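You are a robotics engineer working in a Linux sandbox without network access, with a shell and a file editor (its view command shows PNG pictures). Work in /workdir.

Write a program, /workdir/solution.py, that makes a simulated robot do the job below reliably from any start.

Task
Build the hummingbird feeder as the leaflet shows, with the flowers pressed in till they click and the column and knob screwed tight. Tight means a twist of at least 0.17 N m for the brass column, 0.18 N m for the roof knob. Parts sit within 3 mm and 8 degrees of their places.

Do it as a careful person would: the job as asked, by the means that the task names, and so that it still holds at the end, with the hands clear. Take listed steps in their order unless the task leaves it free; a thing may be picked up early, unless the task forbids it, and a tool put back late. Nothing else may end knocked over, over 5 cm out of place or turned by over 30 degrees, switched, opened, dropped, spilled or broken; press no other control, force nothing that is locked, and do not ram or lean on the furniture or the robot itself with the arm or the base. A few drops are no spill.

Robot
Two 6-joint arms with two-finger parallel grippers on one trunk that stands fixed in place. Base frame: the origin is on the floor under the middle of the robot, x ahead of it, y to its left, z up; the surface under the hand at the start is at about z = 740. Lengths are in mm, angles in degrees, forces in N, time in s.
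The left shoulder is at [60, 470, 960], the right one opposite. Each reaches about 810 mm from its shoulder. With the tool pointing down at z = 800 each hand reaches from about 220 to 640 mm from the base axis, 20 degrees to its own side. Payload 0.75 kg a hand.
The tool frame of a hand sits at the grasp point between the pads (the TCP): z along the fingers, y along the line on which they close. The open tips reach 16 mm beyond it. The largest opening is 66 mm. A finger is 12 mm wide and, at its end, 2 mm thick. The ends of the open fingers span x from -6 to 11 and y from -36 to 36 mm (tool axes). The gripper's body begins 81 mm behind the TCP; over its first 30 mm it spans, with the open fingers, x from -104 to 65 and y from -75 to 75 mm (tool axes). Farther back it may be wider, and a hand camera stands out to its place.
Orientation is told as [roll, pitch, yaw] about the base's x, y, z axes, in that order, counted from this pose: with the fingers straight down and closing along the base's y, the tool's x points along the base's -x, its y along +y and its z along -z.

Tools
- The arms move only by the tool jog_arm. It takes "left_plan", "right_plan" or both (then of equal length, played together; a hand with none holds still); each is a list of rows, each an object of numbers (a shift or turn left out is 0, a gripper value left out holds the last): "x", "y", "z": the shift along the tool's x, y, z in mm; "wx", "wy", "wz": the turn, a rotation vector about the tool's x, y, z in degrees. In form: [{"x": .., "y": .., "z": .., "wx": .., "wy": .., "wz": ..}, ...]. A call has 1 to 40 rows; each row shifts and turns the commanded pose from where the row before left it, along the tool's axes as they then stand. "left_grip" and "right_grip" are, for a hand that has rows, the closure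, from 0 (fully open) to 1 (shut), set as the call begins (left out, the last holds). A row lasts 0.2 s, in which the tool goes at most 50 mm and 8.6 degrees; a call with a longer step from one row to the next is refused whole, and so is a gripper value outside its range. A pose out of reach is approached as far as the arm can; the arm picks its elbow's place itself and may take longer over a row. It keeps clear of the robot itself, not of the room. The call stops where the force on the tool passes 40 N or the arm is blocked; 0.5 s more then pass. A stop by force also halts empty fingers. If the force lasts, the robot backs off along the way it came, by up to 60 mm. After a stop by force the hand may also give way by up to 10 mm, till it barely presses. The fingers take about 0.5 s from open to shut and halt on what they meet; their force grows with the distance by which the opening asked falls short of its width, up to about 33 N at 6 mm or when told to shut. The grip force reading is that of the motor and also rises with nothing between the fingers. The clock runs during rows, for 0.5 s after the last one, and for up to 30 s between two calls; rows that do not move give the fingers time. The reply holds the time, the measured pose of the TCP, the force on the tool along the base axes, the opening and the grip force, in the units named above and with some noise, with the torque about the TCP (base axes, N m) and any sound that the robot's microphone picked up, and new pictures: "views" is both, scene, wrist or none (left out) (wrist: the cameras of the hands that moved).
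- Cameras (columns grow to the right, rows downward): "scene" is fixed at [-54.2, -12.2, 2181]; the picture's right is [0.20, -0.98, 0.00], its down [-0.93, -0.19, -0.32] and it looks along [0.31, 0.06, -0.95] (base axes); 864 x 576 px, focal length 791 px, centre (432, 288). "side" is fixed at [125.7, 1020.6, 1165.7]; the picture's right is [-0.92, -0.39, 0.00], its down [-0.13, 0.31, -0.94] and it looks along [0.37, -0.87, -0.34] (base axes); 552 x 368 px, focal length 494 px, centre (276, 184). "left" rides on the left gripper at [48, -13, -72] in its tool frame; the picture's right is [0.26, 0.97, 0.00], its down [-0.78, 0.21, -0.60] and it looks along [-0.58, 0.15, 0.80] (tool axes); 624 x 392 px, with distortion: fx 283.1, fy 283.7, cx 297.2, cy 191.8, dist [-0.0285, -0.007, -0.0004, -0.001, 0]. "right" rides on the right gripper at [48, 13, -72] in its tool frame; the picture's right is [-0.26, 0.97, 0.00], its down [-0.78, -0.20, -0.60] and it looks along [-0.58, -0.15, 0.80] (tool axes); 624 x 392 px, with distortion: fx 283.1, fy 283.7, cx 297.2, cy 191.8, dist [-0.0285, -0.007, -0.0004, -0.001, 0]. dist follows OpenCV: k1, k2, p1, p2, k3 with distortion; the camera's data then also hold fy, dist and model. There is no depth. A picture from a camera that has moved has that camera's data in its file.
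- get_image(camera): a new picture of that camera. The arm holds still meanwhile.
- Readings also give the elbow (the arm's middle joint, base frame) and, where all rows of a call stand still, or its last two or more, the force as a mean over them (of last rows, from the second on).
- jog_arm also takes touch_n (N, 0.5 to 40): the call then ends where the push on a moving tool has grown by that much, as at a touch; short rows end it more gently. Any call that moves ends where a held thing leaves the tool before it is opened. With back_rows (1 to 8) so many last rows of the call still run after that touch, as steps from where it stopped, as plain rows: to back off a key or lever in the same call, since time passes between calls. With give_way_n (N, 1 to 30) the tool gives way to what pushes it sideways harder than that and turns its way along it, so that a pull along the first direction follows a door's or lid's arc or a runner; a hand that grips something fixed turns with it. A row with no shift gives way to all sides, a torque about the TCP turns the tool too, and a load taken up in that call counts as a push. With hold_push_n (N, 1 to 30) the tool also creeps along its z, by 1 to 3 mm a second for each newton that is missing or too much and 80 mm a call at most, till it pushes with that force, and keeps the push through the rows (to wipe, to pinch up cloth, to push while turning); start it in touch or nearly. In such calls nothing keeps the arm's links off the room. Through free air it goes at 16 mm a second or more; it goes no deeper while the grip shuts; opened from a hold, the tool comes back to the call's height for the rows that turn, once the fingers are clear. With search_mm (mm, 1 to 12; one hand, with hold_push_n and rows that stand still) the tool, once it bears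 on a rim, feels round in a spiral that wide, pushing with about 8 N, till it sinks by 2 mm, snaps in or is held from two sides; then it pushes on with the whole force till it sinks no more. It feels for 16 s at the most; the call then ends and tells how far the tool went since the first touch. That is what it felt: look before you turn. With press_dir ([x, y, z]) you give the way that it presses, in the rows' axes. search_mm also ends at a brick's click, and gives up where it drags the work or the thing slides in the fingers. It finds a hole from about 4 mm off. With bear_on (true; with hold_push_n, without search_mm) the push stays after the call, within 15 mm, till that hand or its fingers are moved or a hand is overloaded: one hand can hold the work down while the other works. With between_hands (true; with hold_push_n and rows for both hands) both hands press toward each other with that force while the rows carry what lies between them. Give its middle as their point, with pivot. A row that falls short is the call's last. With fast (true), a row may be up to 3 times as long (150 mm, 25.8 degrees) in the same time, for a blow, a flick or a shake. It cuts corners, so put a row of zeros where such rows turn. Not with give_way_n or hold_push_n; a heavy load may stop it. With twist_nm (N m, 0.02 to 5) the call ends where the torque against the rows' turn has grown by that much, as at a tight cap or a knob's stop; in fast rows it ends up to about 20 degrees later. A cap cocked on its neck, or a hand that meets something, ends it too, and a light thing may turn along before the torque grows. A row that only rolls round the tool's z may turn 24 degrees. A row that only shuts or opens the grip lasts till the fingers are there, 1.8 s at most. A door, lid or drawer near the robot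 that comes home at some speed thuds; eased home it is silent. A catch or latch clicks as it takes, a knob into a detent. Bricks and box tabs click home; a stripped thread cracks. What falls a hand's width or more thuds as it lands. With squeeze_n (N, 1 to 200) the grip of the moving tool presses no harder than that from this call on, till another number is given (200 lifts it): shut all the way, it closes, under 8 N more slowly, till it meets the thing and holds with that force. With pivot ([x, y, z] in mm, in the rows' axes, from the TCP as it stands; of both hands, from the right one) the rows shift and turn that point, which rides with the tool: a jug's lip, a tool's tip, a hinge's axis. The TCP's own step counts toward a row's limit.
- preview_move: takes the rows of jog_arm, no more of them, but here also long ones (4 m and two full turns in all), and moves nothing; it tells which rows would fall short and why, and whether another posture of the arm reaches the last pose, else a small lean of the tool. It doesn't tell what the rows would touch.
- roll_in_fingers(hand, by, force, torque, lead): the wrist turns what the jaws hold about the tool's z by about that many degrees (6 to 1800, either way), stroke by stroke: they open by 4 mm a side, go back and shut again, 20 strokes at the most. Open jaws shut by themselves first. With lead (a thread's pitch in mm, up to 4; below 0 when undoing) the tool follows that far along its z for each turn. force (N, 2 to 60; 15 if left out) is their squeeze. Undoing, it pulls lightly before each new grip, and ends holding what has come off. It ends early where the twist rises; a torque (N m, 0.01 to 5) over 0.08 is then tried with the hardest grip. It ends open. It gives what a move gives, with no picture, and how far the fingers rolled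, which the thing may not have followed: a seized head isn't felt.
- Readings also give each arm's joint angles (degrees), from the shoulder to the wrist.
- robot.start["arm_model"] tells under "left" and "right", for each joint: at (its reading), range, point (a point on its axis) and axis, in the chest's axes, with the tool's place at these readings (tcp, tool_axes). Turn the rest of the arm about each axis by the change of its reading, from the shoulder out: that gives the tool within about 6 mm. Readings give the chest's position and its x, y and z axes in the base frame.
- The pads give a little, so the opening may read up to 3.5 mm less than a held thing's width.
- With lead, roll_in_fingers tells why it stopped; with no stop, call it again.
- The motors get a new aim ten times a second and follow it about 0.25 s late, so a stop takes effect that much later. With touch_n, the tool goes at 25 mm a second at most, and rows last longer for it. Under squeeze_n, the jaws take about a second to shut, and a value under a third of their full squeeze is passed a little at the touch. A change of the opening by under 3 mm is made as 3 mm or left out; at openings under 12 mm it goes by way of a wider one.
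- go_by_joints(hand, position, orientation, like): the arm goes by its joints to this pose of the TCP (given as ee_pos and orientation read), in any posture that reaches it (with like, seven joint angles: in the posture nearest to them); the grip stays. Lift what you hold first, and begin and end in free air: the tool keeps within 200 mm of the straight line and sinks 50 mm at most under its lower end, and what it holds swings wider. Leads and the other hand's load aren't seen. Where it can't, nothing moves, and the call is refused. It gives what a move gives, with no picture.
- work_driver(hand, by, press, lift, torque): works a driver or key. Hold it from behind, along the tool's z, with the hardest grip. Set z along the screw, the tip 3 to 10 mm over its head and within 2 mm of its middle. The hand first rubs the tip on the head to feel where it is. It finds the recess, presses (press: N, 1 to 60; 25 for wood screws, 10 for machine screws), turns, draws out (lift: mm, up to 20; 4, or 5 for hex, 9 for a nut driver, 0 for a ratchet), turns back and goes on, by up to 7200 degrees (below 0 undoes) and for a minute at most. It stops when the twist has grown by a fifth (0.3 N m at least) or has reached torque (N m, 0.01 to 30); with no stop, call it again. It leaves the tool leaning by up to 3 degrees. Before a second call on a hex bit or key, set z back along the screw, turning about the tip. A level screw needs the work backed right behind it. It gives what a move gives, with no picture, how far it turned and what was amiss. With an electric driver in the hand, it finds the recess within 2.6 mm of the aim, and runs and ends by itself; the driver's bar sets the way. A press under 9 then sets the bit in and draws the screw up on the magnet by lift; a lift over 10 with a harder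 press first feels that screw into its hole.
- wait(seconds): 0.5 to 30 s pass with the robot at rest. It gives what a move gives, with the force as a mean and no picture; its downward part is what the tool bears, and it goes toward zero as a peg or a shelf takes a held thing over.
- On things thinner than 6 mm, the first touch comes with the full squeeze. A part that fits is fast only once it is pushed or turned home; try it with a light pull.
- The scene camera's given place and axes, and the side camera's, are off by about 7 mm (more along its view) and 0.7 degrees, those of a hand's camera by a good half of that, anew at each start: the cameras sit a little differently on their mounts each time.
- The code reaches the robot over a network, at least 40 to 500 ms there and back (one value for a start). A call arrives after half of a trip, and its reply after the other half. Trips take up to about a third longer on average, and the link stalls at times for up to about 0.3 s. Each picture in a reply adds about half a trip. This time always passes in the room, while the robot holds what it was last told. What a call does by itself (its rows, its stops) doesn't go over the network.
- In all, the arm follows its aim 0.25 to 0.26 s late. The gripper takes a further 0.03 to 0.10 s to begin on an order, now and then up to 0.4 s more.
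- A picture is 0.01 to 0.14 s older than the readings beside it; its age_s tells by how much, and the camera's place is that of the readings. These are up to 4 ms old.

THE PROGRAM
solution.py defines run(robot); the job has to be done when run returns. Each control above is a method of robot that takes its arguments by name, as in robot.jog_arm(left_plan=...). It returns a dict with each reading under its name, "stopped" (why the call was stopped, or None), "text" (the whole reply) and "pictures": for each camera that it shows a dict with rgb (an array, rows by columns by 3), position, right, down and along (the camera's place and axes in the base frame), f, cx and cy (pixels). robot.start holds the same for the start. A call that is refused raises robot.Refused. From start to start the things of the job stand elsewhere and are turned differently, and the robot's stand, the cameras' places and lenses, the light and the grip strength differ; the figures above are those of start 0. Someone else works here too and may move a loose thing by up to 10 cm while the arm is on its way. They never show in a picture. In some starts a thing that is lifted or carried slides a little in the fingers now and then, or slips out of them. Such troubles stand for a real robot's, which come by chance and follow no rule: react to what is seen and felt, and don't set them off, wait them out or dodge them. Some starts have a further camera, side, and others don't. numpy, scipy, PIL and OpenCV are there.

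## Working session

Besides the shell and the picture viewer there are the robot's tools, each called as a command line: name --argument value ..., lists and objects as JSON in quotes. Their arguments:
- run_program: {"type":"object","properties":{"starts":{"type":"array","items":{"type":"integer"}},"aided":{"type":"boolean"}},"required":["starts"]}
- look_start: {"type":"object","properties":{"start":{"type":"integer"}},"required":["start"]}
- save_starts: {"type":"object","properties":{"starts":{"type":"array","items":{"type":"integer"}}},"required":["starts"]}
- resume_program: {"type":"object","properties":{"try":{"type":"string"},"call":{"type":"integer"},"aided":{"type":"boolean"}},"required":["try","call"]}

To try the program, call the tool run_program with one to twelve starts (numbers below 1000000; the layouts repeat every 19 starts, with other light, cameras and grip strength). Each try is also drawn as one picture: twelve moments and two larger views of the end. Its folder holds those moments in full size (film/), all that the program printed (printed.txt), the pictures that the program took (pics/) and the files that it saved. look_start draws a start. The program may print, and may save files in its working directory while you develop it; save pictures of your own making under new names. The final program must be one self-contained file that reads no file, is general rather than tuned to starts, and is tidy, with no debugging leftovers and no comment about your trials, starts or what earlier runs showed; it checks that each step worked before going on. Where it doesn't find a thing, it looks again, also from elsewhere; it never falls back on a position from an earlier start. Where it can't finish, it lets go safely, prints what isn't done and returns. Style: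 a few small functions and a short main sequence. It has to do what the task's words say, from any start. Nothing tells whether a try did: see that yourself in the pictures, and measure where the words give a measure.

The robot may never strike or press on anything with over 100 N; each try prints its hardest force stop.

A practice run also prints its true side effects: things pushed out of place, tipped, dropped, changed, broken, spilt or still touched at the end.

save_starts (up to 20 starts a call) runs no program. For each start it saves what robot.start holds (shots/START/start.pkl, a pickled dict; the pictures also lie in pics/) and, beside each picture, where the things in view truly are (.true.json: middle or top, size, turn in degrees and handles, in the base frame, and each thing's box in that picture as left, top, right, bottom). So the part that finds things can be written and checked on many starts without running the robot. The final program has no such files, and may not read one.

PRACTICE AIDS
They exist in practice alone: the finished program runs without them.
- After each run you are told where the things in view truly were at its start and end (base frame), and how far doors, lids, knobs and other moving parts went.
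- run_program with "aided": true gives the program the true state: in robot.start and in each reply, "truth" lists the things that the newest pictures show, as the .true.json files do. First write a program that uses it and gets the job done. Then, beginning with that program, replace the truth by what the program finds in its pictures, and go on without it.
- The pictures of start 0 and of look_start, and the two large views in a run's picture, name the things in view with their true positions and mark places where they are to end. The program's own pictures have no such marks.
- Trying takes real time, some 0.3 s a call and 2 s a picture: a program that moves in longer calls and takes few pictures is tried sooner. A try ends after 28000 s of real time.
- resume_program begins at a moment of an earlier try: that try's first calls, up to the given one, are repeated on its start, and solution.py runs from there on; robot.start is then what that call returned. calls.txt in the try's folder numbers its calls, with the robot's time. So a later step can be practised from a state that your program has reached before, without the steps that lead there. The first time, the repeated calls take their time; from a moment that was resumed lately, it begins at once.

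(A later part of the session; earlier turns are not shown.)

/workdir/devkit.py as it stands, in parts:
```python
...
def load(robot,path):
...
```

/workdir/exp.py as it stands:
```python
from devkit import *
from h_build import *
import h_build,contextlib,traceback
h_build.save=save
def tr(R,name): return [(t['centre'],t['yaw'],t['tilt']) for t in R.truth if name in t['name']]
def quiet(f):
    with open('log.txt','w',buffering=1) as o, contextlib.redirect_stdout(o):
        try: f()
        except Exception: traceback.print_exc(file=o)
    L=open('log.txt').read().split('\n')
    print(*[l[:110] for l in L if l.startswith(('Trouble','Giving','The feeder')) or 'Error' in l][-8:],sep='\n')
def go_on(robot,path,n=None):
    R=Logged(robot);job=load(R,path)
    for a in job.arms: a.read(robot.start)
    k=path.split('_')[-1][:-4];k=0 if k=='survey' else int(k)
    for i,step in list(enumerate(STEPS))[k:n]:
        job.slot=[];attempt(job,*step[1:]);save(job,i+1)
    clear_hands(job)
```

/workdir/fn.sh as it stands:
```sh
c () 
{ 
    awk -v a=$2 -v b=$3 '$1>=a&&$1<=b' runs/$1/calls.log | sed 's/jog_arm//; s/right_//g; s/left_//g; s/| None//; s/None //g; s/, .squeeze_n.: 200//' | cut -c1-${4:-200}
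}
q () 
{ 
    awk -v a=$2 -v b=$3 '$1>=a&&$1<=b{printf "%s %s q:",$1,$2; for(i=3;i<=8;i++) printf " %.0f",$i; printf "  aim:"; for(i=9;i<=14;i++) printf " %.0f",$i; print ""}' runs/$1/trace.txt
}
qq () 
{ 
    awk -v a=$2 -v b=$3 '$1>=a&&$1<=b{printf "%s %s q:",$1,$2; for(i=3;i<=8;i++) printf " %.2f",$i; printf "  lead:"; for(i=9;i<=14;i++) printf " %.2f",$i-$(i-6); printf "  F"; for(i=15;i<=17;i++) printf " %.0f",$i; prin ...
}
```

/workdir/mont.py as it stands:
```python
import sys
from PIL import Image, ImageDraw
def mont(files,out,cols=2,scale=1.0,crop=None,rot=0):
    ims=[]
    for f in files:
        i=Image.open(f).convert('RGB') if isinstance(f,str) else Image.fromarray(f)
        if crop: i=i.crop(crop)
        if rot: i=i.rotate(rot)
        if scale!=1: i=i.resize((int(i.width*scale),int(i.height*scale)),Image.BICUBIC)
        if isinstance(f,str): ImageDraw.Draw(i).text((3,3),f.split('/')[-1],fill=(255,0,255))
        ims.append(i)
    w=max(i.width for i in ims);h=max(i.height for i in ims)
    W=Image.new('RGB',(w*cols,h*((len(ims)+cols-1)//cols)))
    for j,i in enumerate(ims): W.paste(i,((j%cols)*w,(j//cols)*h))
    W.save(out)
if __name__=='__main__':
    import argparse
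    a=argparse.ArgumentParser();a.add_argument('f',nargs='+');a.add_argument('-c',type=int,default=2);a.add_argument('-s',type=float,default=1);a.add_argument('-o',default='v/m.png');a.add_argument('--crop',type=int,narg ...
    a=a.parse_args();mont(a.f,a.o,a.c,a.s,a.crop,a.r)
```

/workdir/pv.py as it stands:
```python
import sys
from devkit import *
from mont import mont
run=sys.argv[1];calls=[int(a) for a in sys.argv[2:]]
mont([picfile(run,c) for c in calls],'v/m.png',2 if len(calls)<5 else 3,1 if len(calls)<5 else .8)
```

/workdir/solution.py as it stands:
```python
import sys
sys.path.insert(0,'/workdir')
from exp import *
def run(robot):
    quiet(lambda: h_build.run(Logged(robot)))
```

run_program --starts '[205,206,207,201,307,309,304,306]' --aided true

```text
start 205: the program ran to its end; ended at 1674 s after 920 calls; force stops 0; side effects: none; picture: runs/055_start205/film.png
truly, at the start (base frame, mm): feeder foot middle [520.0, -48.0, 824.0], turned -89.0 degrees; ant moat middle [342.0, 122.0, 757.0], turned 55.0 degrees; bamboo spacer middle [382.0, 16.0, 757.0], turned 23.0 degrees; perch ring middle [471.0, 301.0, 750.0], turned -180.0 degrees; nectar basin middle [506.0, 128.0, 754.0], turned -156.0 degrees; feeder cover middle [538.0, -206.0, 750.0], turned -96.0 degrees; feeder roof middle [516.0, -386.0, 757.0], turned 123.0 degrees; feeder flower middle [423.0, -46.0, 753.0], turned 134.0 degrees; feeder flower middle [349.0, -57.0, 753.0], turned 116.0 degrees; feeder flower middle [352.0, -197.0, 753.0], turned -132.0 degrees; feeder flower middle [426.0, -120.0, 753.0], turned 108.0 degrees; brass column middle [370.0, -273.0, 751.0], turned 178.0 degrees; roof knob middle [340.0, -350.0, 755.0], turned -107.0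 degrees; shaft cap middle [435.0, -541.0, 758.0], turned -90.0 degrees; steel thumb nut middle [435.0, -611.0, 757.0], turned -90.0 degrees; little crank middle [500.0, -629.0, 781.0], turned -90.0 degrees
truly, at the end (base frame, mm): feeder foot middle [386.0, -73.0, 824.0], turned 29.0 degrees; ant moat middle [386.0, -74.0, 775.0], turned 119.0 degrees; bamboo spacer middle [385.0, -72.0, 809.0], turned -70.0 degrees; perch ring middle [386.0, -72.0, 836.0], turned -154.0 degrees; nectar basin middle [386.0, -73.0, 860.0], turned 115.0 degrees; feeder cover middle [386.0, -73.0, 884.0], turned -153.0 degrees; feeder roof middle [386.0, -73.0, 949.0], turned 116.0 degrees; feeder flower middle [424.0, -53.0, 880.0], turned 87.0 degrees; feeder flower middle [347.0, -92.0, 880.0], turned 58.0 degrees; feeder flower middle [405.0, -111.0, 880.0], turned 30.0 degrees; feeder flower middle [366.0, -34.0, 880.0], turned 114.0 degrees; brass column middle [386.0, -73.0, 936.0], turned -4.0 degrees; roof knob middle [386.0, -73.0, 981.0], turned 25.0 degrees; shaft cap middle [435.0, -541.0, 758.0], turned -90.0 degrees; steel thumb nut middle [435.0, -611.0, 757.0], turned -90.0 degrees; little crank middle [500.0, -629.0, 781.0], turned -90.0 degrees
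Trouble: no free way for the left hand
Trouble: no free way for the left hand
The feeder is built.

start 206: the program ran to its end; ended at 1775 s after 890 calls; force stops 0; side effects: none; picture: runs/055_start206/film.png
truly, at the start (base frame, mm): feeder foot middle [479.0, 1.0, 824.0], turned -78.0 degrees; ant moat middle [345.0, 121.0, 757.0], turned -2.0 degrees; bamboo spacer middle [297.0, 4.0, 757.0], turned -56.0 degrees; perch ring middle [454.0, 407.0, 750.0], turned 89.0 degrees; nectar basin middle [490.0, 202.0, 754.0], turned -100.0 degrees; feeder cover middle [500.0, -148.0, 750.0], turned -90.0 degrees; feeder roof middle [478.0, -344.0, 757.0], turned -2.0 degrees; feeder flower middle [297.0, -144.0, 753.0], turned -113.0 degrees; feeder flower middle [363.0, -88.0, 753.0], turned 20.0 degrees; feeder flower middle [293.0, -401.0, 753.0], turned -27.0 degrees; feeder flower middle [375.0, -416.0, 753.0], turned 1.0 degrees; brass column middle [426.0, -210.0, 751.0], turned -10.0 degrees; roof knob middle [309.0, -303.0, 755.0], turned 121.0 degrees; crab trap leaflet middle [681.0, -207.0, 873.0], turned 90.0 degrees; shaft cap middle [385.0, -491.0, 758.0], turned -90.0 degrees; steel thumb nut middle [385.0, -561.0, 757.0], turned -90.0 degrees
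truly, at the end (base frame, mm): feeder foot middle [389.0, 85.0, 824.0], turned -63.0 degrees; ant moat middle [389.0, 86.0, 775.0], turned 29.0 degrees; bamboo spacer middle [389.0, 84.0, 809.0], turned -148.0 degrees; perch ring middle [389.0, 86.0, 836.0], turned 22.0 degrees; nectar basin middle [389.0, 85.0, 860.0], turned -68.0 degrees; feeder cover middle [389.0, 85.0, 884.0], turned -156.0 degrees; feeder roof middle [389.0, 85.0, 949.0], turned -76.0 degrees; feeder flower middle [428.0, 102.0, 880.0], turned -129.0 degrees; feeder flower middle [406.0, 46.0, 880.0], turned -34.0 degrees; feeder flower middle [371.0, 125.0, 880.0], turned -130.0 degrees; feeder flower middle [349.0, 68.0, 880.0], turned -78.0 degrees; brass column middle [389.0, 85.0, 936.0], turned 23.0 degrees; roof knob middle [389.0, 85.0, 981.0], turned -165.0 degrees; shaft cap middle [385.0, -491.0, 758.0], turned -90.0 degrees; steel thumb nut middle [385.0, -561.0, 757.0], turned -90.0 degrees; little crank middle [450.0, -579.0, 781.0], turned -90.0 degrees
Trouble: the column is not where it was
The feeder is built.

start 207: the program ran to its end; ended at 1620 s after 846 calls; force stops 0; side effects: none; picture: runs/055_start207/film.png
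truly, at the start (base frame, mm): feeder foot middle [516.0, -93.0, 824.0], turned -94.0 degrees; ant moat middle [363.0, 138.0, 757.0], turned -20.0 degrees; bamboo spacer middle [386.0, -1.0, 757.0], turned -64.0 degrees; perch ring middle [503.0, 317.0, 750.0], turned 169.0 degrees; nectar basin middle [504.0, 106.0, 754.0], turned -82.0 degrees; feeder cover middle [546.0, -244.0, 750.0], turned -84.0 degrees; feeder roof middle [539.0, -416.0, 757.0], turned -90.0 degrees; feeder flower middle [343.0, -342.0, 753.0], turned -79.0 degrees; feeder flower middle [345.0, -535.0, 753.0], turned -20.0 degrees; feeder flower middle [309.0, -402.0, 753.0], turned 99.0 degrees; feeder flower middle [416.0, -403.0, 761.0], turned -52.0 degrees; brass column middle [441.0, -455.0, 759.0], turned 0.0 degrees; roof knob middle [351.0, -75.0, 755.0], turned 138.0 degrees; shaft cap middle [435.0, -591.0, 758.0], turned -90.0 degrees; hummingbird feeder leaflet middle [729.0, 117.0, 873.0], turned -90.0 degrees; steel thumb nut middle [435.0, -661.0, 757.0], turned -90.0 degrees
truly, at the end (base frame, mm): feeder foot middle [373.0, -112.0, 824.0], turned 180.0 degrees; ant moat middle [374.0, -112.0, 775.0], turned 178.0 degrees; bamboo spacer middle [373.0, -112.0, 809.0], turned -157.0 degrees; perch ring middle [373.0, -112.0, 836.0], turned 174.0 degrees; nectar basin middle [374.0, -112.0, 860.0], turned -93.0 degrees; feeder cover middle [373.0, -112.0, 884.0], turned -94.0 degrees; feeder roof middle [373.0, -112.0, 949.0], turned -97.0 degrees; feeder flower middle [416.0, -115.0, 880.0], turned -107.0 degrees; feeder flower middle [370.0, -155.0, 880.0], turned 0.0 degrees; feeder flower middle [330.0, -109.0, 880.0], turned 102.0 degrees; feeder flower middle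 [376.0, -69.0, 880.0], turned -67.0 degrees; brass column middle [373.0, -112.0, 936.0], turned -88.0 degrees; roof knob middle [373.0, -112.0, 981.0], turned 115.0 degrees; shaft cap middle [435.0, -591.0, 758.0], turned -90.0 degrees; steel thumb nut middle [435.0, -661.0, 757.0], turned -90.0 degrees; steering oar middle [620.0, 566.0, 782.0], turned -90.0 degrees
The feeder is built.

start 201: the program ran to its end; ended at 1586 s after 867 calls; force stops 0; side effects: none; picture: runs/055_start201/film.png
truly, at the start (base frame, mm): feeder foot middle [478.0, -79.0, 824.0], turned -68.0 degrees; ant moat middle [330.0, 67.0, 757.0], turned -163.0 degrees; bamboo spacer middle [296.0, -264.0, 757.0], turned 80.0 degrees; perch ring middle [422.0, 325.0, 750.0], turned -36.0 degrees; nectar basin middle [474.0, 122.0, 754.0], turned 171.0 degrees; feeder cover middle [480.0, -240.0, 750.0], turned -89.0 degrees; feeder roof middle [496.0, -405.0, 757.0], turned -88.0 degrees; feeder flower middle [389.0, -472.0, 761.0], turned 139.0 degrees; feeder flower middle [345.0, -104.0, 753.0], turned 13.0 degrees; feeder flower middle [306.0, -162.0, 753.0], turned 38.0 degrees; feeder flower middle [303.0, -486.0, 753.0], turned 27.0 degrees; brass column middle [415.0, -518.0, 751.0], turned 73.0 degrees; roof knob middle [313.0, -322.0, 755.0], turned -179.0 degrees; shaft cap middle [385.0, -591.0, 758.0], turned -90.0 degrees; crab trap leaflet middle [681.0, -307.0, 873.0], turned 90.0 degrees; hummingbird feeder leaflet middle [679.0, 117.0, 873.0], turned -90.0 degrees
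truly, at the end (base frame, mm): feeder foot middle [407.0, -87.0, 824.0], turned 25.0 degrees; ant moat middle [407.0, -87.0, 775.0], turned -65.0 degrees; bamboo spacer middle [406.0, -88.0, 809.0], turned -90.0 degrees; perch ring middle [407.0, -87.0, 836.0], turned -161.0 degrees; nectar basin middle [406.0, -87.0, 860.0], turned -159.0 degrees; feeder cover middle [407.0, -87.0, 884.0], turned -70.0 degrees; feeder roof middle [407.0, -87.0, 949.0], turned -135.0 degrees; feeder flower middle [366.0, -102.0, 880.0], turned -143.0 degrees; feeder flower middle [392.0, -47.0, 880.0], turned 15.0 degrees; feeder flower middle [447.0, -73.0, 880.0], turned 65.0 degrees; feeder flower middle [421.0, -128.0, 880.0], turned 22.0 degrees; brass column middle [407.0, -87.0, 936.0], turned 46.0 degrees; roof knob middle [407.0, -87.0, 981.0], turned -32.0 degrees; shaft cap middle [385.0, -591.0, 758.0], turned -90.0 degrees; steering oar middle [570.0, 566.0, 782.0], turned -90.0 degrees; steel thumb nut middle [385.0, -661.0, 757.0], turned -90.0 degrees
Trouble: something keeps the fingers from the spacer
The feeder is built.

start 307: the program ran to its end; ended at 1533 s after 761 calls; force stops 0; side effects: none; picture: runs/055_start307/film.png
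truly, at the start (base frame, mm): feeder foot middle [425.0, 57.0, 824.0], turned -87.0 degrees; ant moat middle [381.0, 239.0, 757.0], turned -67.0 degrees; bamboo spacer middle [353.0, -84.0, 757.0], turned 77.0 degrees; perch ring middle [528.0, 377.0, 750.0], turned -90.0 degrees; nectar basin middle [522.0, 209.0, 754.0], turned -83.0 degrees; feeder cover middle [552.0, -99.0, 750.0], turned -88.0 degrees; feeder roof middle [546.0, -260.0, 757.0], turned -87.0 degrees; feeder flower middle [513.0, -367.0, 753.0], turned 158.0 degrees; feeder flower middle [334.0, -147.0, 753.0], turned -100.0 degrees; feeder flower middle [532.0, 35.0, 753.0], turned 90.0 degrees; feeder flower middle [382.0, -152.0, 749.0], turned -48.0 degrees; brass column middle [332.0, -276.0, 751.0], turned -179.0 degrees; roof knob middle [419.0, -258.0, 763.0], turned -79.0 degrees; shaft cap middle [435.0, -441.0, 758.0], turned -90.0 degrees; crab trap leaflet middle [731.0, -157.0, 873.0], turned 90.0 degrees; steel thumb nut middle [435.0, -511.0, 757.0], turned -90.0 degrees
truly, at the end (base frame, mm): feeder foot middle [389.0, 82.0, 824.0], turned -137.0 degrees; ant moat middle [389.0, 82.0, 775.0], turned 134.0 degrees; bamboo spacer middle [388.0, 82.0, 809.0], turned 27.0 degrees; perch ring middle [389.0, 82.0, 836.0], turned -135.0 degrees; nectar basin middle [389.0, 82.0, 860.0], turned -142.0 degrees; feeder cover middle [389.0, 82.0, 884.0], turned -54.0 degrees; feeder roof middle [389.0, 82.0, 949.0], turned 18.0 degrees; feeder flower middle [414.0, 47.0, 880.0], turned 67.0 degrees; feeder flower middle [364.0, 116.0, 880.0], turned -142.0 degrees; feeder flower middle [424.0, 107.0, 880.0], turned 68.0 degrees; feeder flower middle [354.0, 56.0, 880.0], turned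 66.0 degrees; brass column middle [389.0, 82.0, 936.0], turned 174.0 degrees; roof knob middle [389.0, 82.0, 981.0], turned 59.0 degrees; shaft cap middle [435.0, -441.0, 758.0], turned -90.0 degrees; steel thumb nut middle [435.0, -511.0, 757.0], turned -90.0 degrees; little crank middle [500.0, -529.0, 781.0], turned -90.0 degrees
Trouble: the flower is not where it was
Trouble: something keeps the fingers from the knob
The feeder is built.

start 309: the program ran to its end; ended at 1632 s after 808 calls; force stops 0; side effects: none; picture: runs/055_start309/film.png
truly, at the start (base frame, mm): feeder foot middle [434.0, -41.0, 824.0], turned -100.0 degrees; ant moat middle [346.0, 162.0, 757.0], turned -179.0 degrees; bamboo spacer middle [334.0, 71.0, 757.0], turned 30.0 degrees; perch ring middle [473.0, 312.0, 750.0], turned -101.0 degrees; nectar basin middle [503.0, 118.0, 754.0], turned -90.0 degrees; feeder cover middle [495.0, -200.0, 750.0], turned -90.0 degrees; feeder roof middle [493.0, -388.0, 757.0], turned -96.0 degrees; feeder flower middle [324.0, -224.0, 753.0], turned 29.0 degrees; feeder flower middle [303.0, -132.0, 753.0], turned -54.0 degrees; feeder flower middle [307.0, -458.0, 753.0], turned 178.0 degrees; feeder flower middle [404.0, -200.0, 749.0], turned 104.0 degrees; brass column middle [290.0, -317.0, 751.0], turned 58.0 degrees; roof knob middle [304.0, -10.0, 755.0], turned -173.0 degrees; shaft cap middle [385.0, -541.0, 758.0], turned -90.0 degrees; crab trap leaflet middle [681.0, -257.0, 873.0], turned 90.0 degrees; steel thumb nut middle [385.0, -611.0, 757.0], turned -90.0 degrees
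truly, at the end (base frame, mm): feeder foot middle [365.0, -56.0, 824.0], turned -57.0 degrees; ant moat middle [366.0, -55.0, 775.0], turned -57.0 degrees; bamboo spacer middle [365.0, -55.0, 809.0], turned 112.0 degrees; perch ring middle [365.0, -56.0, 836.0], turned -63.0 degrees; nectar basin middle [365.0, -55.0, 860.0], turned -151.0 degrees; feeder cover middle [365.0, -56.0, 884.0], turned -60.0 degrees; feeder roof middle [365.0, -56.0, 949.0], turned -51.0 degrees; feeder flower middle [343.0, -18.0, 880.0], turned 117.0 degrees; feeder flower middle [328.0, -77.0, 880.0], turned -75.0 degrees; feeder flower middle [387.0, -93.0, 880.0], turned -87.0 degrees; feeder flower middle [402.0, -34.0, 880.0], turned -165.0 degrees; brass column middle [365.0, -56.0, 936.0], turned -80.0 degrees; roof knob middle [365.0, -56.0, 981.0], turned -35.0 degrees; shaft cap middle [385.0, -541.0, 758.0], turned -90.0 degrees; steel thumb nut middle [385.0, -611.0, 757.0], turned -90.0 degrees; little crank middle [450.0, -629.0, 781.0], turned -90.0 degrees
The feeder is built.

start 304: the program ran to its end; ended at 1387 s after 822 calls; force stops 0; side effects: none; picture: runs/055_start304/film.png
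truly, at the start (base frame, mm): feeder foot middle [535.0, 43.0, 824.0], turned -90.0 degrees; ant moat middle [390.0, 308.0, 757.0], turned -125.0 degrees; bamboo spacer middle [503.0, 305.0, 757.0], turned 70.0 degrees; perch ring middle [500.0, 472.0, 750.0], turned 92.0 degrees; nectar basin middle [546.0, 194.0, 754.0], turned -86.0 degrees; feeder cover middle [549.0, -109.0, 750.0], turned -86.0 degrees; feeder roof middle [538.0, -267.0, 757.0], turned -90.0 degrees; feeder flower middle [363.0, -202.0, 753.0], turned 90.0 degrees; feeder flower middle [428.0, 136.0, 753.0], turned 38.0 degrees; feeder flower middle [327.0, -88.0, 753.0], turned -63.0 degrees; feeder flower middle [404.0, 34.0, 753.0], turned -102.0 degrees; brass column middle [346.0, -154.0, 751.0], turned -180.0 degrees; roof knob middle [436.0, -325.0, 763.0], turned 165.0 degrees; shaft cap middle [435.0, -441.0, 758.0], turned -90.0 degrees
truly, at the end (base frame, mm): feeder foot middle [376.0, 85.0, 824.0], turned 119.0 degrees; ant moat middle [376.0, 84.0, 775.0], turned -147.0 degrees; bamboo spacer middle [375.0, 84.0, 809.0], turned 91.0 degrees; perch ring middle [376.0, 85.0, 836.0], turned 31.0 degrees; nectar basin middle [376.0, 85.0, 860.0], turned -154.0 degrees; feeder cover middle [376.0, 85.0, 884.0], turned -62.0 degrees; feeder roof middle [376.0, 85.0, 949.0], turned 6.0 degrees; feeder flower middle [338.0, 65.0, 880.0], turned -19.0 degrees; feeder flower middle [396.0, 47.0, 880.0], turned 13.0 degrees; feeder flower middle [356.0, 123.0, 880.0], turned -135.0 degrees; feeder flower middle [414.0, 105.0, 880.0], turned -81.0 degrees; brass column middle [376.0, 85.0, 936.0], turned 156.0 degrees; roof knob middle [376.0, 85.0, 981.0], turned 180.0 degrees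; shaft cap middle [435.0, -441.0, 758.0], turned -90.0 degrees; steel thumb nut middle [435.0, -511.0, 757.0], turned -90.0 degrees; little crank middle [500.0, -529.0, 781.0], turned -90.0 degrees
The feeder is built.

start 306: the program ran to its end; ended at 1402 s after 848 calls; force stops 0; side effects: none; picture: runs/055_start306/film.png
truly, at the start (base frame, mm): feeder foot middle [519.0, 43.0, 824.0], turned -88.0 degrees; ant moat middle [359.0, 263.0, 757.0], turned -88.0 degrees; bamboo spacer middle [349.0, 101.0, 757.0], turned -77.0 degrees; perch ring middle [475.0, 461.0, 750.0], turned -135.0 degrees; nectar basin middle [544.0, 235.0, 754.0], turned -89.0 degrees; feeder cover middle [536.0, -114.0, 750.0], turned -93.0 degrees; feeder roof middle [542.0, -273.0, 757.0], turned -87.0 degrees; feeder flower middle [355.0, 171.0, 753.0], turned -95.0 degrees; feeder flower middle [339.0, -14.0, 753.0], turned -51.0 degrees; feeder flower middle [551.0, -380.0, 753.0], turned 5.0 degrees; feeder flower middle [343.0, -134.0, 753.0], turned -60.0 degrees; brass column middle [360.0, -217.0, 752.0], turned 17.0 degrees; roof knob middle [375.0, -368.0, 755.0], turned -140.0 degrees; shaft cap middle [435.0, -441.0, 758.0], turned -90.0 degrees; steel thumb nut middle [435.0, -511.0, 757.0], turned -90.0 degrees; little crank middle [500.0, -529.0, 781.0], turned -90.0 degrees
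truly, at the end (base frame, mm): feeder foot middle [422.0, 88.0, 824.0], turned 116.0 degrees; ant moat middle [422.0, 88.0, 775.0], turned 26.0 degrees; bamboo spacer middle [422.0, 87.0, 809.0], turned -90.0 degrees; perch ring middle [422.0, 88.0, 836.0], turned 113.0 degrees; nectar basin middle [422.0, 88.0, 860.0], turned -158.0 degrees; feeder cover middle [422.0, 88.0, 884.0], turned -157.0 degrees; feeder roof middle [422.0, 88.0, 949.0], turned 1.0 degrees; feeder flower middle [461.0, 104.0, 880.0], turned -70.0 degrees; feeder flower middle [438.0, 48.0, 880.0], turned -113.0 degrees; feeder flower middle [382.0, 71.0, 880.0], turned -67.0 degrees; feeder flower middle [405.0, 127.0, 880.0], turned -48.0 degrees; brass column middle [422.0, 88.0, 936.0], turned 151.0 degrees; roof knob middle [422.0, 88.0, 981.0], turned -45.0 degrees; shaft cap middle [435.0, -441.0, 758.0], turned -90.0 degrees; steel thumb nut middle [435.0, -511.0, 757.0], turned -90.0 degrees; little crank middle [500.0, -529.0, 781.0], turned -90.0 degrees
The feeder is built.
```

```bash
cd /workdir; cp final_054.py solution.py; for s in 205 201 307 206; do echo == $s; grep -n -B6 -A8 "^Trouble" runs/055_start$s/log.txt | cut -c1-200 | head -44; done; grep -A3 -B3 "0.03 0.02 0.05" runs/053_start*/log.txt | cut -c1-260
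```

```text
== 205
114-   press [-0.52 -1.96 -6.08] [3.4, 2.7, 12.6]
115-   press [-0.52 -1.96 -6.08] [1.0, -1.5, 13.3]
116-   press [-0.6  -1.58 -7.2 ] [0.9, -0.4, 15.2]
117-   eased [-0.24 -1.48 -7.04] [1.1, 3.8, 8.9]
118-== checkpoint 7 call 418 t 753
119-  plan flower right tilt 10 final [411. -35. 875.] cost 2 here 0
120:Trouble: no free way for the left hand
121-TROUBLE at call 418 
122-  found feeder [381.5  -65.75 740.32] -1.0 0.71
123-  track [0.78 0.78] [-0.37 -0.58 -0.38 -0.01  0.3  -0.37] other [0.91 0.3  0.23] [-0.44  0.93  0.63] [0.36 0.78 0.12] hold  top [-0.1 -0.3  0.7 -2.8] [0.71 0.85 0.   0.79 0.33 0.85]
124-  as expected? 0.8 [ 479.11 -287.91  740.27]
125-  plan flower right tilt 10 final [413. -37. 875.] cost 3 here 1
126-  seen [ 0.21  0.02 -0.36  0.    0.07  0.34] 0.76 0.33
127-  touched 27.0 6.7
128-  gripped 26.3 [1.02 2.06 0.59] 30.8
--
136-   press [-0.1  -0.09 -5.18] [2.6, 3.9, 13.3]
137-   press [-0.2  -0.39 -5.48] [5.0, 5.7, 15.8]
138-   press [ 0.02 -0.31 -5.9 ] [7.6, 10.1, 19.7]
139-   eased [ 0.1  -0.08 -5.69] [2.2, 4.1, 10.7]
140-== checkpoint 8 call 479 t 890
141-  plan flower right tilt -5 final [352. -35. 875.] cost 1 here 0
142:Trouble: no free way for the left hand
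143-TROUBLE at call 479 
144-  rebase left [-0.1  0.3 -1.8 -0.4  0.5  0.7]
145-  found feeder [381.06 -65.96 740.3 ] 0.0 0.71
146-  track [0.78 0.78] [-0.27 -0.26  0.53 -0.    0.43  0.67] other [ 0.65  0.34 -0.23] [-0.03  0.83 -0.09] [ 0.44  0.48 -0.61] hold  top [ 0.2 -0.3  0.2  0.9] [0.71 0.83 0.   0.78 0.37 0.86]
147-  as expected? 0.77 [ 347.4 -400.   740.9]
148-  plan flower right tilt -5 final [351. -35. 875.] cost 2 here 1
149-  seen [ 0.11 -0.38  0.3   0.01 -0.05  0.07] 0.77 0.32
150-  touched 27.0 7.0
== 201
33-  lowered 1 [ 0.09 -0.29  1.71 -0.04 -0.13 -0.05] [2.2, -5.6, 3.8]
34-  track [0.8 0.8] [ 0.17  0.25 -0.43 -0.01  0.02  0.08] other [-1.1  -1.97  1.93] hold  top [-0.  -0.1  0.7 -0.1] [0.74 0.85]
35-  top 0.85 0.42 0.7
36-== checkpoint 2 call 133 t 294
37-  plan spacer right tilt 35 final [404. -74. 800.] cost 20 here 9
38-  seen [-0.08 -0.24 -0.12  0.24  0.23  0.14] 0.85 0.69
39:Trouble: something keeps the fingers from the spacer
40-TROUBLE at call 139 
41-  found feeder [403.41 -74.38 740.12] -1.0 0.75
42-  track [0.81 0.82] [-0.31 -1.05 -0.59 -0.04  0.14  0.02] other [0.76 0.69 0.19] [ 0.35  1.64 -0.93] [ 0.37  1.53 -1.5 ] hold  top [ 0.1 -0.2  0.7  0.1] [0.77 0.85]
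43-  as expected? 0.07 [ 291.68 -273.4   740.18]
44-  table [(np.float64(0.81), array([ 274., -288.,  756.]))]
45-  found [('spacer', array([ 274.04, -288.08,  739.19]), 0, np.float64(0.81))]
46-  plan spacer right tilt 35 final [403. -75. 800.] cost 20 here 9
47-  seen [ 0.18 -0.43  0.17  0.15 -0.02 -0.  ] 0.83 0.73
== 307
119-   press [ 0.04  0.   -5.32] [2.7, 4.2, 15.9]
120-   press [-0.26  0.43 -6.13] [3.5, 4.1, 18.5]
121-   eased [-0.07  0.85 -5.91] [0.2, 0.5, 7.8]
122-== checkpoint 9 call 389 t 756
123-  plan flower right tilt 40 final [420.  50. 876.] cost 17 here 9
124-  seen [ 7.93  5.15 -0.48 -0.09  0.02 29.34] 0.08 0.07
125:Trouble: the flower is not where it was
126-TROUBLE at call 392 
127-  jog: right right hand out of reach, approached as far as the arm can: row 3 (row 3: joint 2 at its end (1 is at the shoulder); short by 5.0 mm and 0.0 degrees)
128-  jog: right right hand out of reach, approached as far as the arm can: row 1 (row 1: joint 2 at its end (1 is at the shoulder); short by 11.0 mm and 2.0 degrees)
129-  rebase right [ 0.   2.3 -3.7  0.9  6.   1.2]
130-  rebase left [-1.3 -0.4  0.1  1.3 -0.4 -2.4]
131-  rebase right [ 2.9 -4.2  4.5 -0.9 -7.9  5.3]
132-  found feeder [388.74  79.62 740.61] 1.0 0.62
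133-  track [0.7  0.71] [ 0.02 -0.71 -0.11  0.09 -0.12  0.13] other [-0.45 -0.32  0.86] [0.75 2.08 0.74] [-0.04  2.88 -0.1 ] hold  top [ 0.1 -0.3  0.3  0.7] [0.66 0.8  0.   0.72 0.35 0.74]
--
194-  lowered 1 [ 0.04 -0.08  3.18  0.09 -0.15 -0.12] [1.5, 5.3, 3.4]
195-  track [0.69 0.69] [-0.03 -0.17  0.22  0.23 -0.8  -0.28] other [-2.11 -0.63  0.09] hold  top [-0.1  0.1  0.6 -0. ] [0.   0.   0.   0.   0.   0.68 0.44 0.7 ]
196-  top 0.7 0.36 0.5
197-== checkpoint 14 call 593 t 1187
198-  plan knob right tilt 0 RELAY [ 512. -170.  740.] cost 102 here 49
199-  seen [-0.56  0.28  0.91  0.36  0.18  3.05] 0.62 0.85
200:Trouble: something keeps the fingers from the knob
201-TROUBLE at call 600 
202-  rebase left [ 0.5  0.6 -0.8 -0.5  0.3  1.9]
203-  found feeder [389.02  79.34 740.62] -1.0 0.61
204-  track [0.7 0.7] [-0.23 -0.95  0.28  0.16 -0.4   0.07] other [-0.63 -0.36  0.05] [ 1.6   2.33 -0.15] [-0.    2.44 -0.51] hold  top [-0.1  0.2  0.3 -0. ] [0.63 0.81 0.   0.75 0.29 0.75 0.59 0.66]
205-  as expected? 0.69 [ 418.97 -261.88  748.07]
206-  plan knob right tilt -40 final [390.  79. 981.] cost 96 here 79
207-  seen [-1.16  0.32  1.19 -0.09  0.19 -1.11] 0.64 0.84
208-  touched 27.9 6.4
== 206
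152-   eased [-1.81  2.01 -6.94] [-0.6, 4.2, 8.9]
153-== checkpoint 10 call 527 t 1101
154-== checkpoint 11 call 527 t 1101
155-  plan column right tilt -70 final [393.  82. 908.] cost 30 here 11
156-  rebase right [-0.1 -0.9  0.   1.7  0.2 -0.6]
157-  seen [-0.44 -5.72  3.3   0.07  0.02 14.99] 0.37 0.7
158:Trouble: the column is not where it was
159-TROUBLE at call 530 
160-  found feeder [392.51  80.35 740.27] -0.0 0.64
161-  track [0.73 0.73] [ 0.45 -1.56 -0.86  0.09 -0.1  -0.7 ] other [0.49 0.31 0.02] [1.62 3.03 0.42] [-0.85  4.58 -0.09] hold  top [ 0.3 -0.3 -0.1 -2.8] [0.66 0.81 0.   0.72 0.44 0.8 ]
162-  as expected? 0.48 [ 415.8  -229.24  751.46]
163-  table [(np.float64(0.69), array([ 417., -215.,  752.]))]
164-  found [('column', array([ 417.1 , -173.33,  752.89]), 92, np.float64(0.69))]
165-  plan column right tilt 70 final [393.  79. 908.] cost 34 here 13
166-  seen [ 0.53 -0.24 -0.18 -0.35  0.07  0.62] 0.67 0.73
```

```bash
cd /workdir; . ./fn.sh; c 055_start201 133 141 200; qq 055_start201 135 140; echo; c 055_start307 593 602 200; qq 055_start307 595 601; echo; c 055_start205 410 420 200;  grep -n -A3 -B3 "tighten.* 0.05\]" runs/053_start*/log.txt | cut -c1-260; python pv.py 055_start201 136
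```

```text
133 293.9 get_image {'camera': 'right'}  | taken
134 301.6  {'plan': 22} | [330.8, 423.2, 1016.9] [-2.0, -0.9, -11.4] [2.9, -1.7, 2.1] [0.04, -0.01, 0.03] 66.0 0.0  
135 303.9  {'plan': 8, 'grip': 0.0} | [333.9, -286.5, 836.8] [-5.1, -35.6, 135.5] [2.7, 1.3, -0.4] [0.02, -0.07, -0.1] 66.0 0.1  
136 303.9 get_image {'camera': 'right'}  | taken
137 305.2  {'plan': 1, 'grip': 0.24242424242424243} | [321.8, -282.0, 820.0] [-4.5, -36.0, 135.2] [1.4, 0.2, 2.1] [0.0, 0.12, 0.11] 49.9 0.0  
138 306.7  {'plan': 4} | [312.7, -274.8, 797.2] [-3.4, -36.0, 134.8] [1.5, -1.0, 2.5] [0.06, 0.15, 0.07] 49.9 0.1  
139 307.8  {'plan': 2} | [311.8, -273.1, 794.7] [-3.3, -36.0, 134.2] [3.4, -6.6, 19.4] [-0.45, 0.56, 0.34] 50.7 2.8  
140 308.9  {'plan': 2, 'grip': 0.0} | [328.0, 423.8, 1024.4] [-2.2, -0.1, -11.4] [1.0, -0.2, -3.1] [0.04, -0.18, -0.03] 66.0 0.2  
141 310.4  {'plan': 4} | [329.4, -291.2, 824.9] [-3.5, -36.7, 133.6] [-1.6, 0.0, -3.0] [-0.05, -0.17, -0.1] 49.9 0.2  
135 0 q: 14.60 19.51 118.87 37.67 62.72 -143.29  lead: -0.39 -0.11 0.74 -0.02 -0.02 -0.59  F 3 1 -0
137 0 q: 15.79 21.08 121.22 39.46 59.74 -145.06  lead: -0.03 0.94 0.43 0.17 -0.40 -0.64  F 1 0 2
138 0 q: 17.59 24.29 122.28 41.31 56.27 -146.60  lead: -0.19 0.78 0.50 0.29 -0.23 -0.42  F 2 -1 2
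139 0 q: 17.86 24.58 122.55 41.94 55.59 -146.56  lead: 0.41 1.55 0.83 0.96 -1.17 -1.21  F 3 -7 19
140 1 q: -8.16 -15.97 113.78 -2.22 82.22 3.54  lead: -0.57 -0.83 -1.13 0.97 0.97 -0.76  F 1 -0 -3

593 1187.1 get_image {'camera': 'left'}  | taken
594 1199.0  {'plan': 34} | [320.4, 430.6, 1015.4] [1.2, 0.8, -9.0] [0.1, 0.9, -2.4] [-0.04, -0.12, 0.03] 65.9 0.1  
595 1203.2  {'plan': 17, 'grip': 0.0} | [420.5, -254.2, 841.4] [-0.2, -5.5, 28.2] [1.1, 0.8, 2.1] [-0.04, 0.1, -0.01] 65.8 0.1  
596 1203.2 get_image {'camera': 'right'}  | taken
597 1204.4  {'plan': 1, 'grip': 0.4545454545454546} | [419.3, -254.9, 815.4] [-0.3, -4.7, 31.4] [0.9, 0.5, 1.5] [-0.08, 0.09, -0.01] 35.8 0.1  
598 1205.9  {'plan': 4} | [420.0, -254.6, 794.7] [-0.2, -4.7, 31.4] [0.4, 0.5, 2.6] [-0.11, 0.14, 0.0] 35.8 0.1  
599 1207.0  {'plan': 2} | [419.4, -254.5, 784.4] [0.1, -4.4, 31.5] [-3.0, -1.0, 1.7] [-0.07, 0.11, 0.04] 35.8 0.1  
600 1208.3  {'plan': 3} | [420.4, -252.7, 777.5] [0.1, -4.8, 32.2] [-10.1, -7.8, 18.3] [0.14, 0.51, 0.15] 35.8 0.6  
601 1209.4  {'plan': 2, 'grip': 0.0} | [320.1, 431.0, 1027.2] [1.1, 0.8, -9.0] [0.7, -0.3, -4.2] [0.0, -0.15, 0.05] 65.9 0.0  
602 1210.8  {'plan': 4} | [417.8, -255.0, 816.5] [0.1, -4.8, 31.9] [0.0, -0.3, -4.0] [0.09, -0.11, 0.02] 35.8 0.1  
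595 0 q: 31.13 20.52 106.31 -0.65 47.69 3.36  lead: 0.18 0.72 0.54 0.23 -0.82 -0.03  F 1 1 2
597 0 q: 31.04 23.75 107.06 -0.39 44.49 -0.09  lead: -0.03 0.67 0.55 0.61 -0.81 -0.33  F 1 0 2
598 0 q: 30.97 26.48 107.45 -0.25 41.37 -0.24  lead: 0.24 0.53 0.52 0.62 -0.62 -0.37  F 0 0 3
599 0 q: 30.88 27.92 107.48 0.23 40.20 -0.80  lead: 0.48 0.48 0.27 0.19 -0.90 0.11  F -3 -1 2
600 0 q: 30.99 28.92 107.47 0.32 38.82 -1.45  lead: 0.58 1.42 0.12 -0.04 -1.70 0.87  F -10 -8 18
601 1 q: -9.36 -17.21 114.34 1.10 83.68 -0.48  lead: -0.18 0.26 -1.82 0.86 0.40 0.46  F 1 -0 -4

410 743.5  {'plan': 3} | [410.1, -92.3, 897.7] [-0.3, 14.6, 118.2] [0.4, -0.3, 7.7] [-0.11, -0.11, -0.02] 26.3 31.5  
411 744.9  {'plan': 3} | [410.4, -92.2, 897.3] [-0.4, 14.7, 118.2] [3.4, 2.7, 12.6] [-0.15, -0.02, -0.03] 26.3 30.9  
412 746.1  {'plan': 3} | [410.4, -92.2, 897.3] [-0.4, 14.7, 118.2] [1.0, -1.5, 13.3] [-0.04, -0.11, 0.02] 26.3 31.0  
413 747.3  {'plan': 3} | [410.3, -91.9, 896.2] [-0.5, 14.6, 118.2] [0.9, -0.4, 15.2] [0.07, -0.21, -0.01] 26.3 31.7  heard: snap
414 748.5  {'plan': 3} | [410.5, -91.7, 896.2] [-0.6, 14.8, 118.3] [4.5, 6.9, 18.2] [-0.14, 0.02, -0.06] 26.3 31.6  
415 749.8  {'plan': 3} | [410.5, -91.7, 896.3] [-0.6, 14.9, 118.4] [1.1, 3.8, 8.9] [-0.07, 0.0, 0.02] 26.3 30.9  
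416 750.8  {'plan': 1, 'grip': 0.43484848484848493} | [409.4, -92.8, 892.8] [-0.4, 14.8, 118.1] [-2.5, -2.1, 2.4] [0.06, -0.06, -0.03] 37.3 0.2  
417 752.0  {'plan': 3} | [402.5, -83.4, 928.1] [0.3, 14.8, 118.3] [-5.0, -7.0, -2.2] [0.11, -0.04, 0.04] 37.3 0.0  
418 753.0  {'plan': 1, 'grip': 0.0} | [402.2, -82.7, 932.2] [0.4, 14.9, 118.5] [-5.3, -7.8, -0.6] [0.17, -0.05, 0.01] 66.1 0.1  
419 755.6  {'plan': 3} | [218.6, -57.4, 957.9] [2.3, -54.1, -17.8] [0.4, -6.9, -0.5] [-0.04, -0.05, -0.15] 66.1 0.0  
420 756.4  {'plan': 1, 'grip': 0.0} | [218.1, -57.2, 958.0] [2.3, -54.1, -17.8] [0.2, -7.3, -2.1] [-0.06, -0.06, -0.12] 66.1 0.0  
runs/053_start83/log.txt-181-  jog: left stopped in row 2 (left hand): the held thing left the tool; the commanded pose is now the measured one
runs/053_start83/log.txt-182-   stroke 20.0 [-0.13  0.13 27.6 ] 21.8 0.02
runs/053_start83/log.txt-183-  track [0.52] [ 0.38  0.4  -0.75 -0.02 -0.05  0.09] other hold  top [-0.2  0.1  0.2 -0.5] [0.   0.   0.   0.15 0.   0.6  0.46]
runs/053_start83/log.txt:184:   tighten [ 0.04  0.03  0.04  0.01  0.08  0.04  0.1  -0.02  0.03  0.05  0.06  0.03  0.03  0.06  0.06  0.03  0.03  0.04  0.03 -0.01  0.01  0.03  0.04  0.04  0.07 -0.    0.05  0.04  0.01  0.06  0.03  0.02  0.05]
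runs/053_start83/log.txt-185-   stroke 99.0 [-0.25 -1.43 26.58] 23.8 0.05
runs/053_start83/log.txt-186-  track [0.55] [ 0.2   0.45 -0.92  0.17 -0.03 -0.28] other hold  top [ 0.1 -0.1  0.8 -1.8] [0.   0.   0.   0.13 0.   0.65 0.48]
runs/053_start83/log.txt-187-   stroke 179.0 [-0.03  1.3  26.32] 23.8 0.06
```

View /workdir/start0/pics/000_scene.png

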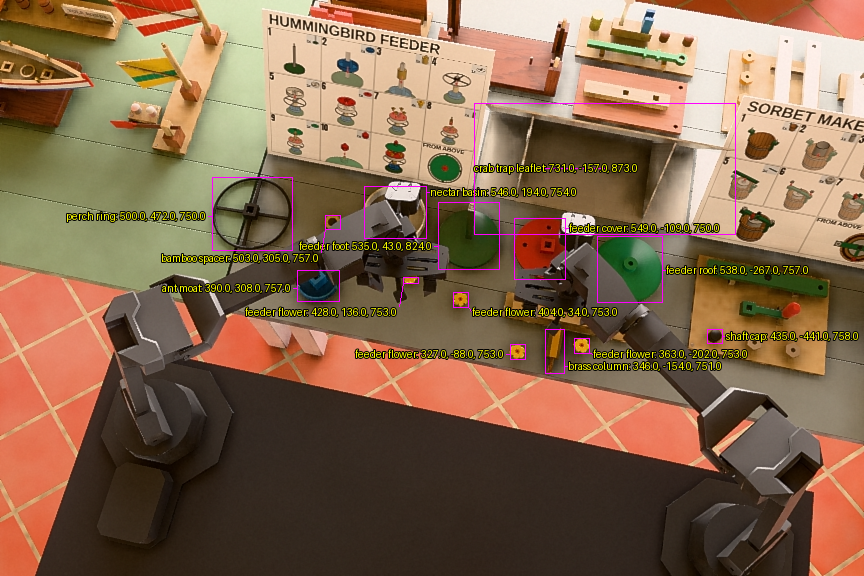

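```bash
cd /workdir; ls shots/0/pics start0/pics; python - <<'E'
import json
d=json.load(open('shots/0/pics/000_scene.true.json'))
print({k:(v if k!='things' else len(v)) for k,v in d.items()})
for t in d['things'][:3]: print(t)
E
ls v | head -50
```

```text
shots/0/pics:
000_left.json
000_left.png
000_left.true.json
000_right.json
000_right.png
000_right.true.json
000_scene.json
000_scene.png
000_scene.true.json
000_side.json
000_side.png
000_side.true.json

start0/pics:
000_left.json
000_left.png
000_right.json
000_right.png
000_scene.json
000_scene.png
000_side.json
000_side.png
{'time_s': 0.0, 'things': 15}
{'name': 'feeder foot', 'centre': [535.0, 43.0, 824.0], 'size': [120.0, 120.0, 169.0], 'yaw': -90.0, 'tilt': 0, 'foot_top_z': [740.0, 909.0], 'box': [438, 202, 499, 269]}
{'name': 'ant moat', 'centre': [390.0, 308.0, 757.0], 'size': [80.0, 80.0, 34.0], 'yaw': -125.0, 'tilt': 0, 'foot_top_z': [740.0, 774.0], 'box': [297, 270, 339, 301]}
{'name': 'bamboo spacer', 'centre': [503.0, 305.0, 757.0], 'size': [30.0, 30.0, 34.0], 'yaw': 70.0, 'tilt': 0, 'foot_top_z': [740.0, 774.0], 'box': [325, 215, 340, 229]}
a.png
b.png
ba_004_start0.pkl
ba_004_start15.pkl
ba_004_start3.pkl
basin.png
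column.png
cover.png
gauge.pkl
knob.png
leaf.png
m.png
m1.png
m17.png
m2.png
m_004_start0.pkl
m_004_start15.pkl
m_004_start3.pkl
mask_left.png
mask_right.png
perch.png
poses0.pkl
roof.png
sc0.png
sc12.png
sc16.png
sc4.png
sc8.png
spacer.png
t.png
views0.pkl
```

```bash
cd /workdir; cat > t74.py <<'E'
import glob,json,cv2,numpy as np
out=[]
for n in range(19):
    best=None
    ths=[t for f in glob.glob(f'shots/{n}/pics/*.true.json') for t in json.load(open(f))['things']]
    cap=[t for t in ths if t['name']=='shaft cap']
    lf=[t for t in ths if 'hummingbird' in t['name']]
    if lf: c=np.array(lf[0]['centre'])
    elif cap: c=np.array(cap[0]['centre'])+[294,708,115]
    else: print(n,'none');continue
    for cam in ('scene','side'):
        try: p=json.load(open(f'shots/{n}/pics/000_{cam}.json'))
        except: continue
        im=cv2.imread(f'shots/{n}/pics/000_{cam}.png')
        P=np.array([c+[s*.27*135,t*205,s*135] for s,t in ((1,1),(1,-1),(-1,-1),(-1,1))])-p['position']
        u=np.c_[P@p['right'],P@p['down']]/(P@p['along'])[:,None]*p['f']+[p['cx'],p['cy']]
        a=cv2.contourArea(np.float32(u))*(1 if cam=='scene' else .3)
        if best is None or a>best[0]: best=a,im,u
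    H=cv2.getPerspectiveTransform(np.float32(best[2]),np.float32([[0,0],[320,0],[320,220],[0,220]]))
    out.append(cv2.warpPerspective(best[1],H,(320,220),flags=cv2.INTER_CUBIC))
while len(out)%5: out.append(0*out[0])
cv2.imwrite('v/m.png',np.vstack([np.hstack(out[i:i+5]) for i in range(0,len(out),5)]))
E
python t74.py
```

```text
(no output)
```

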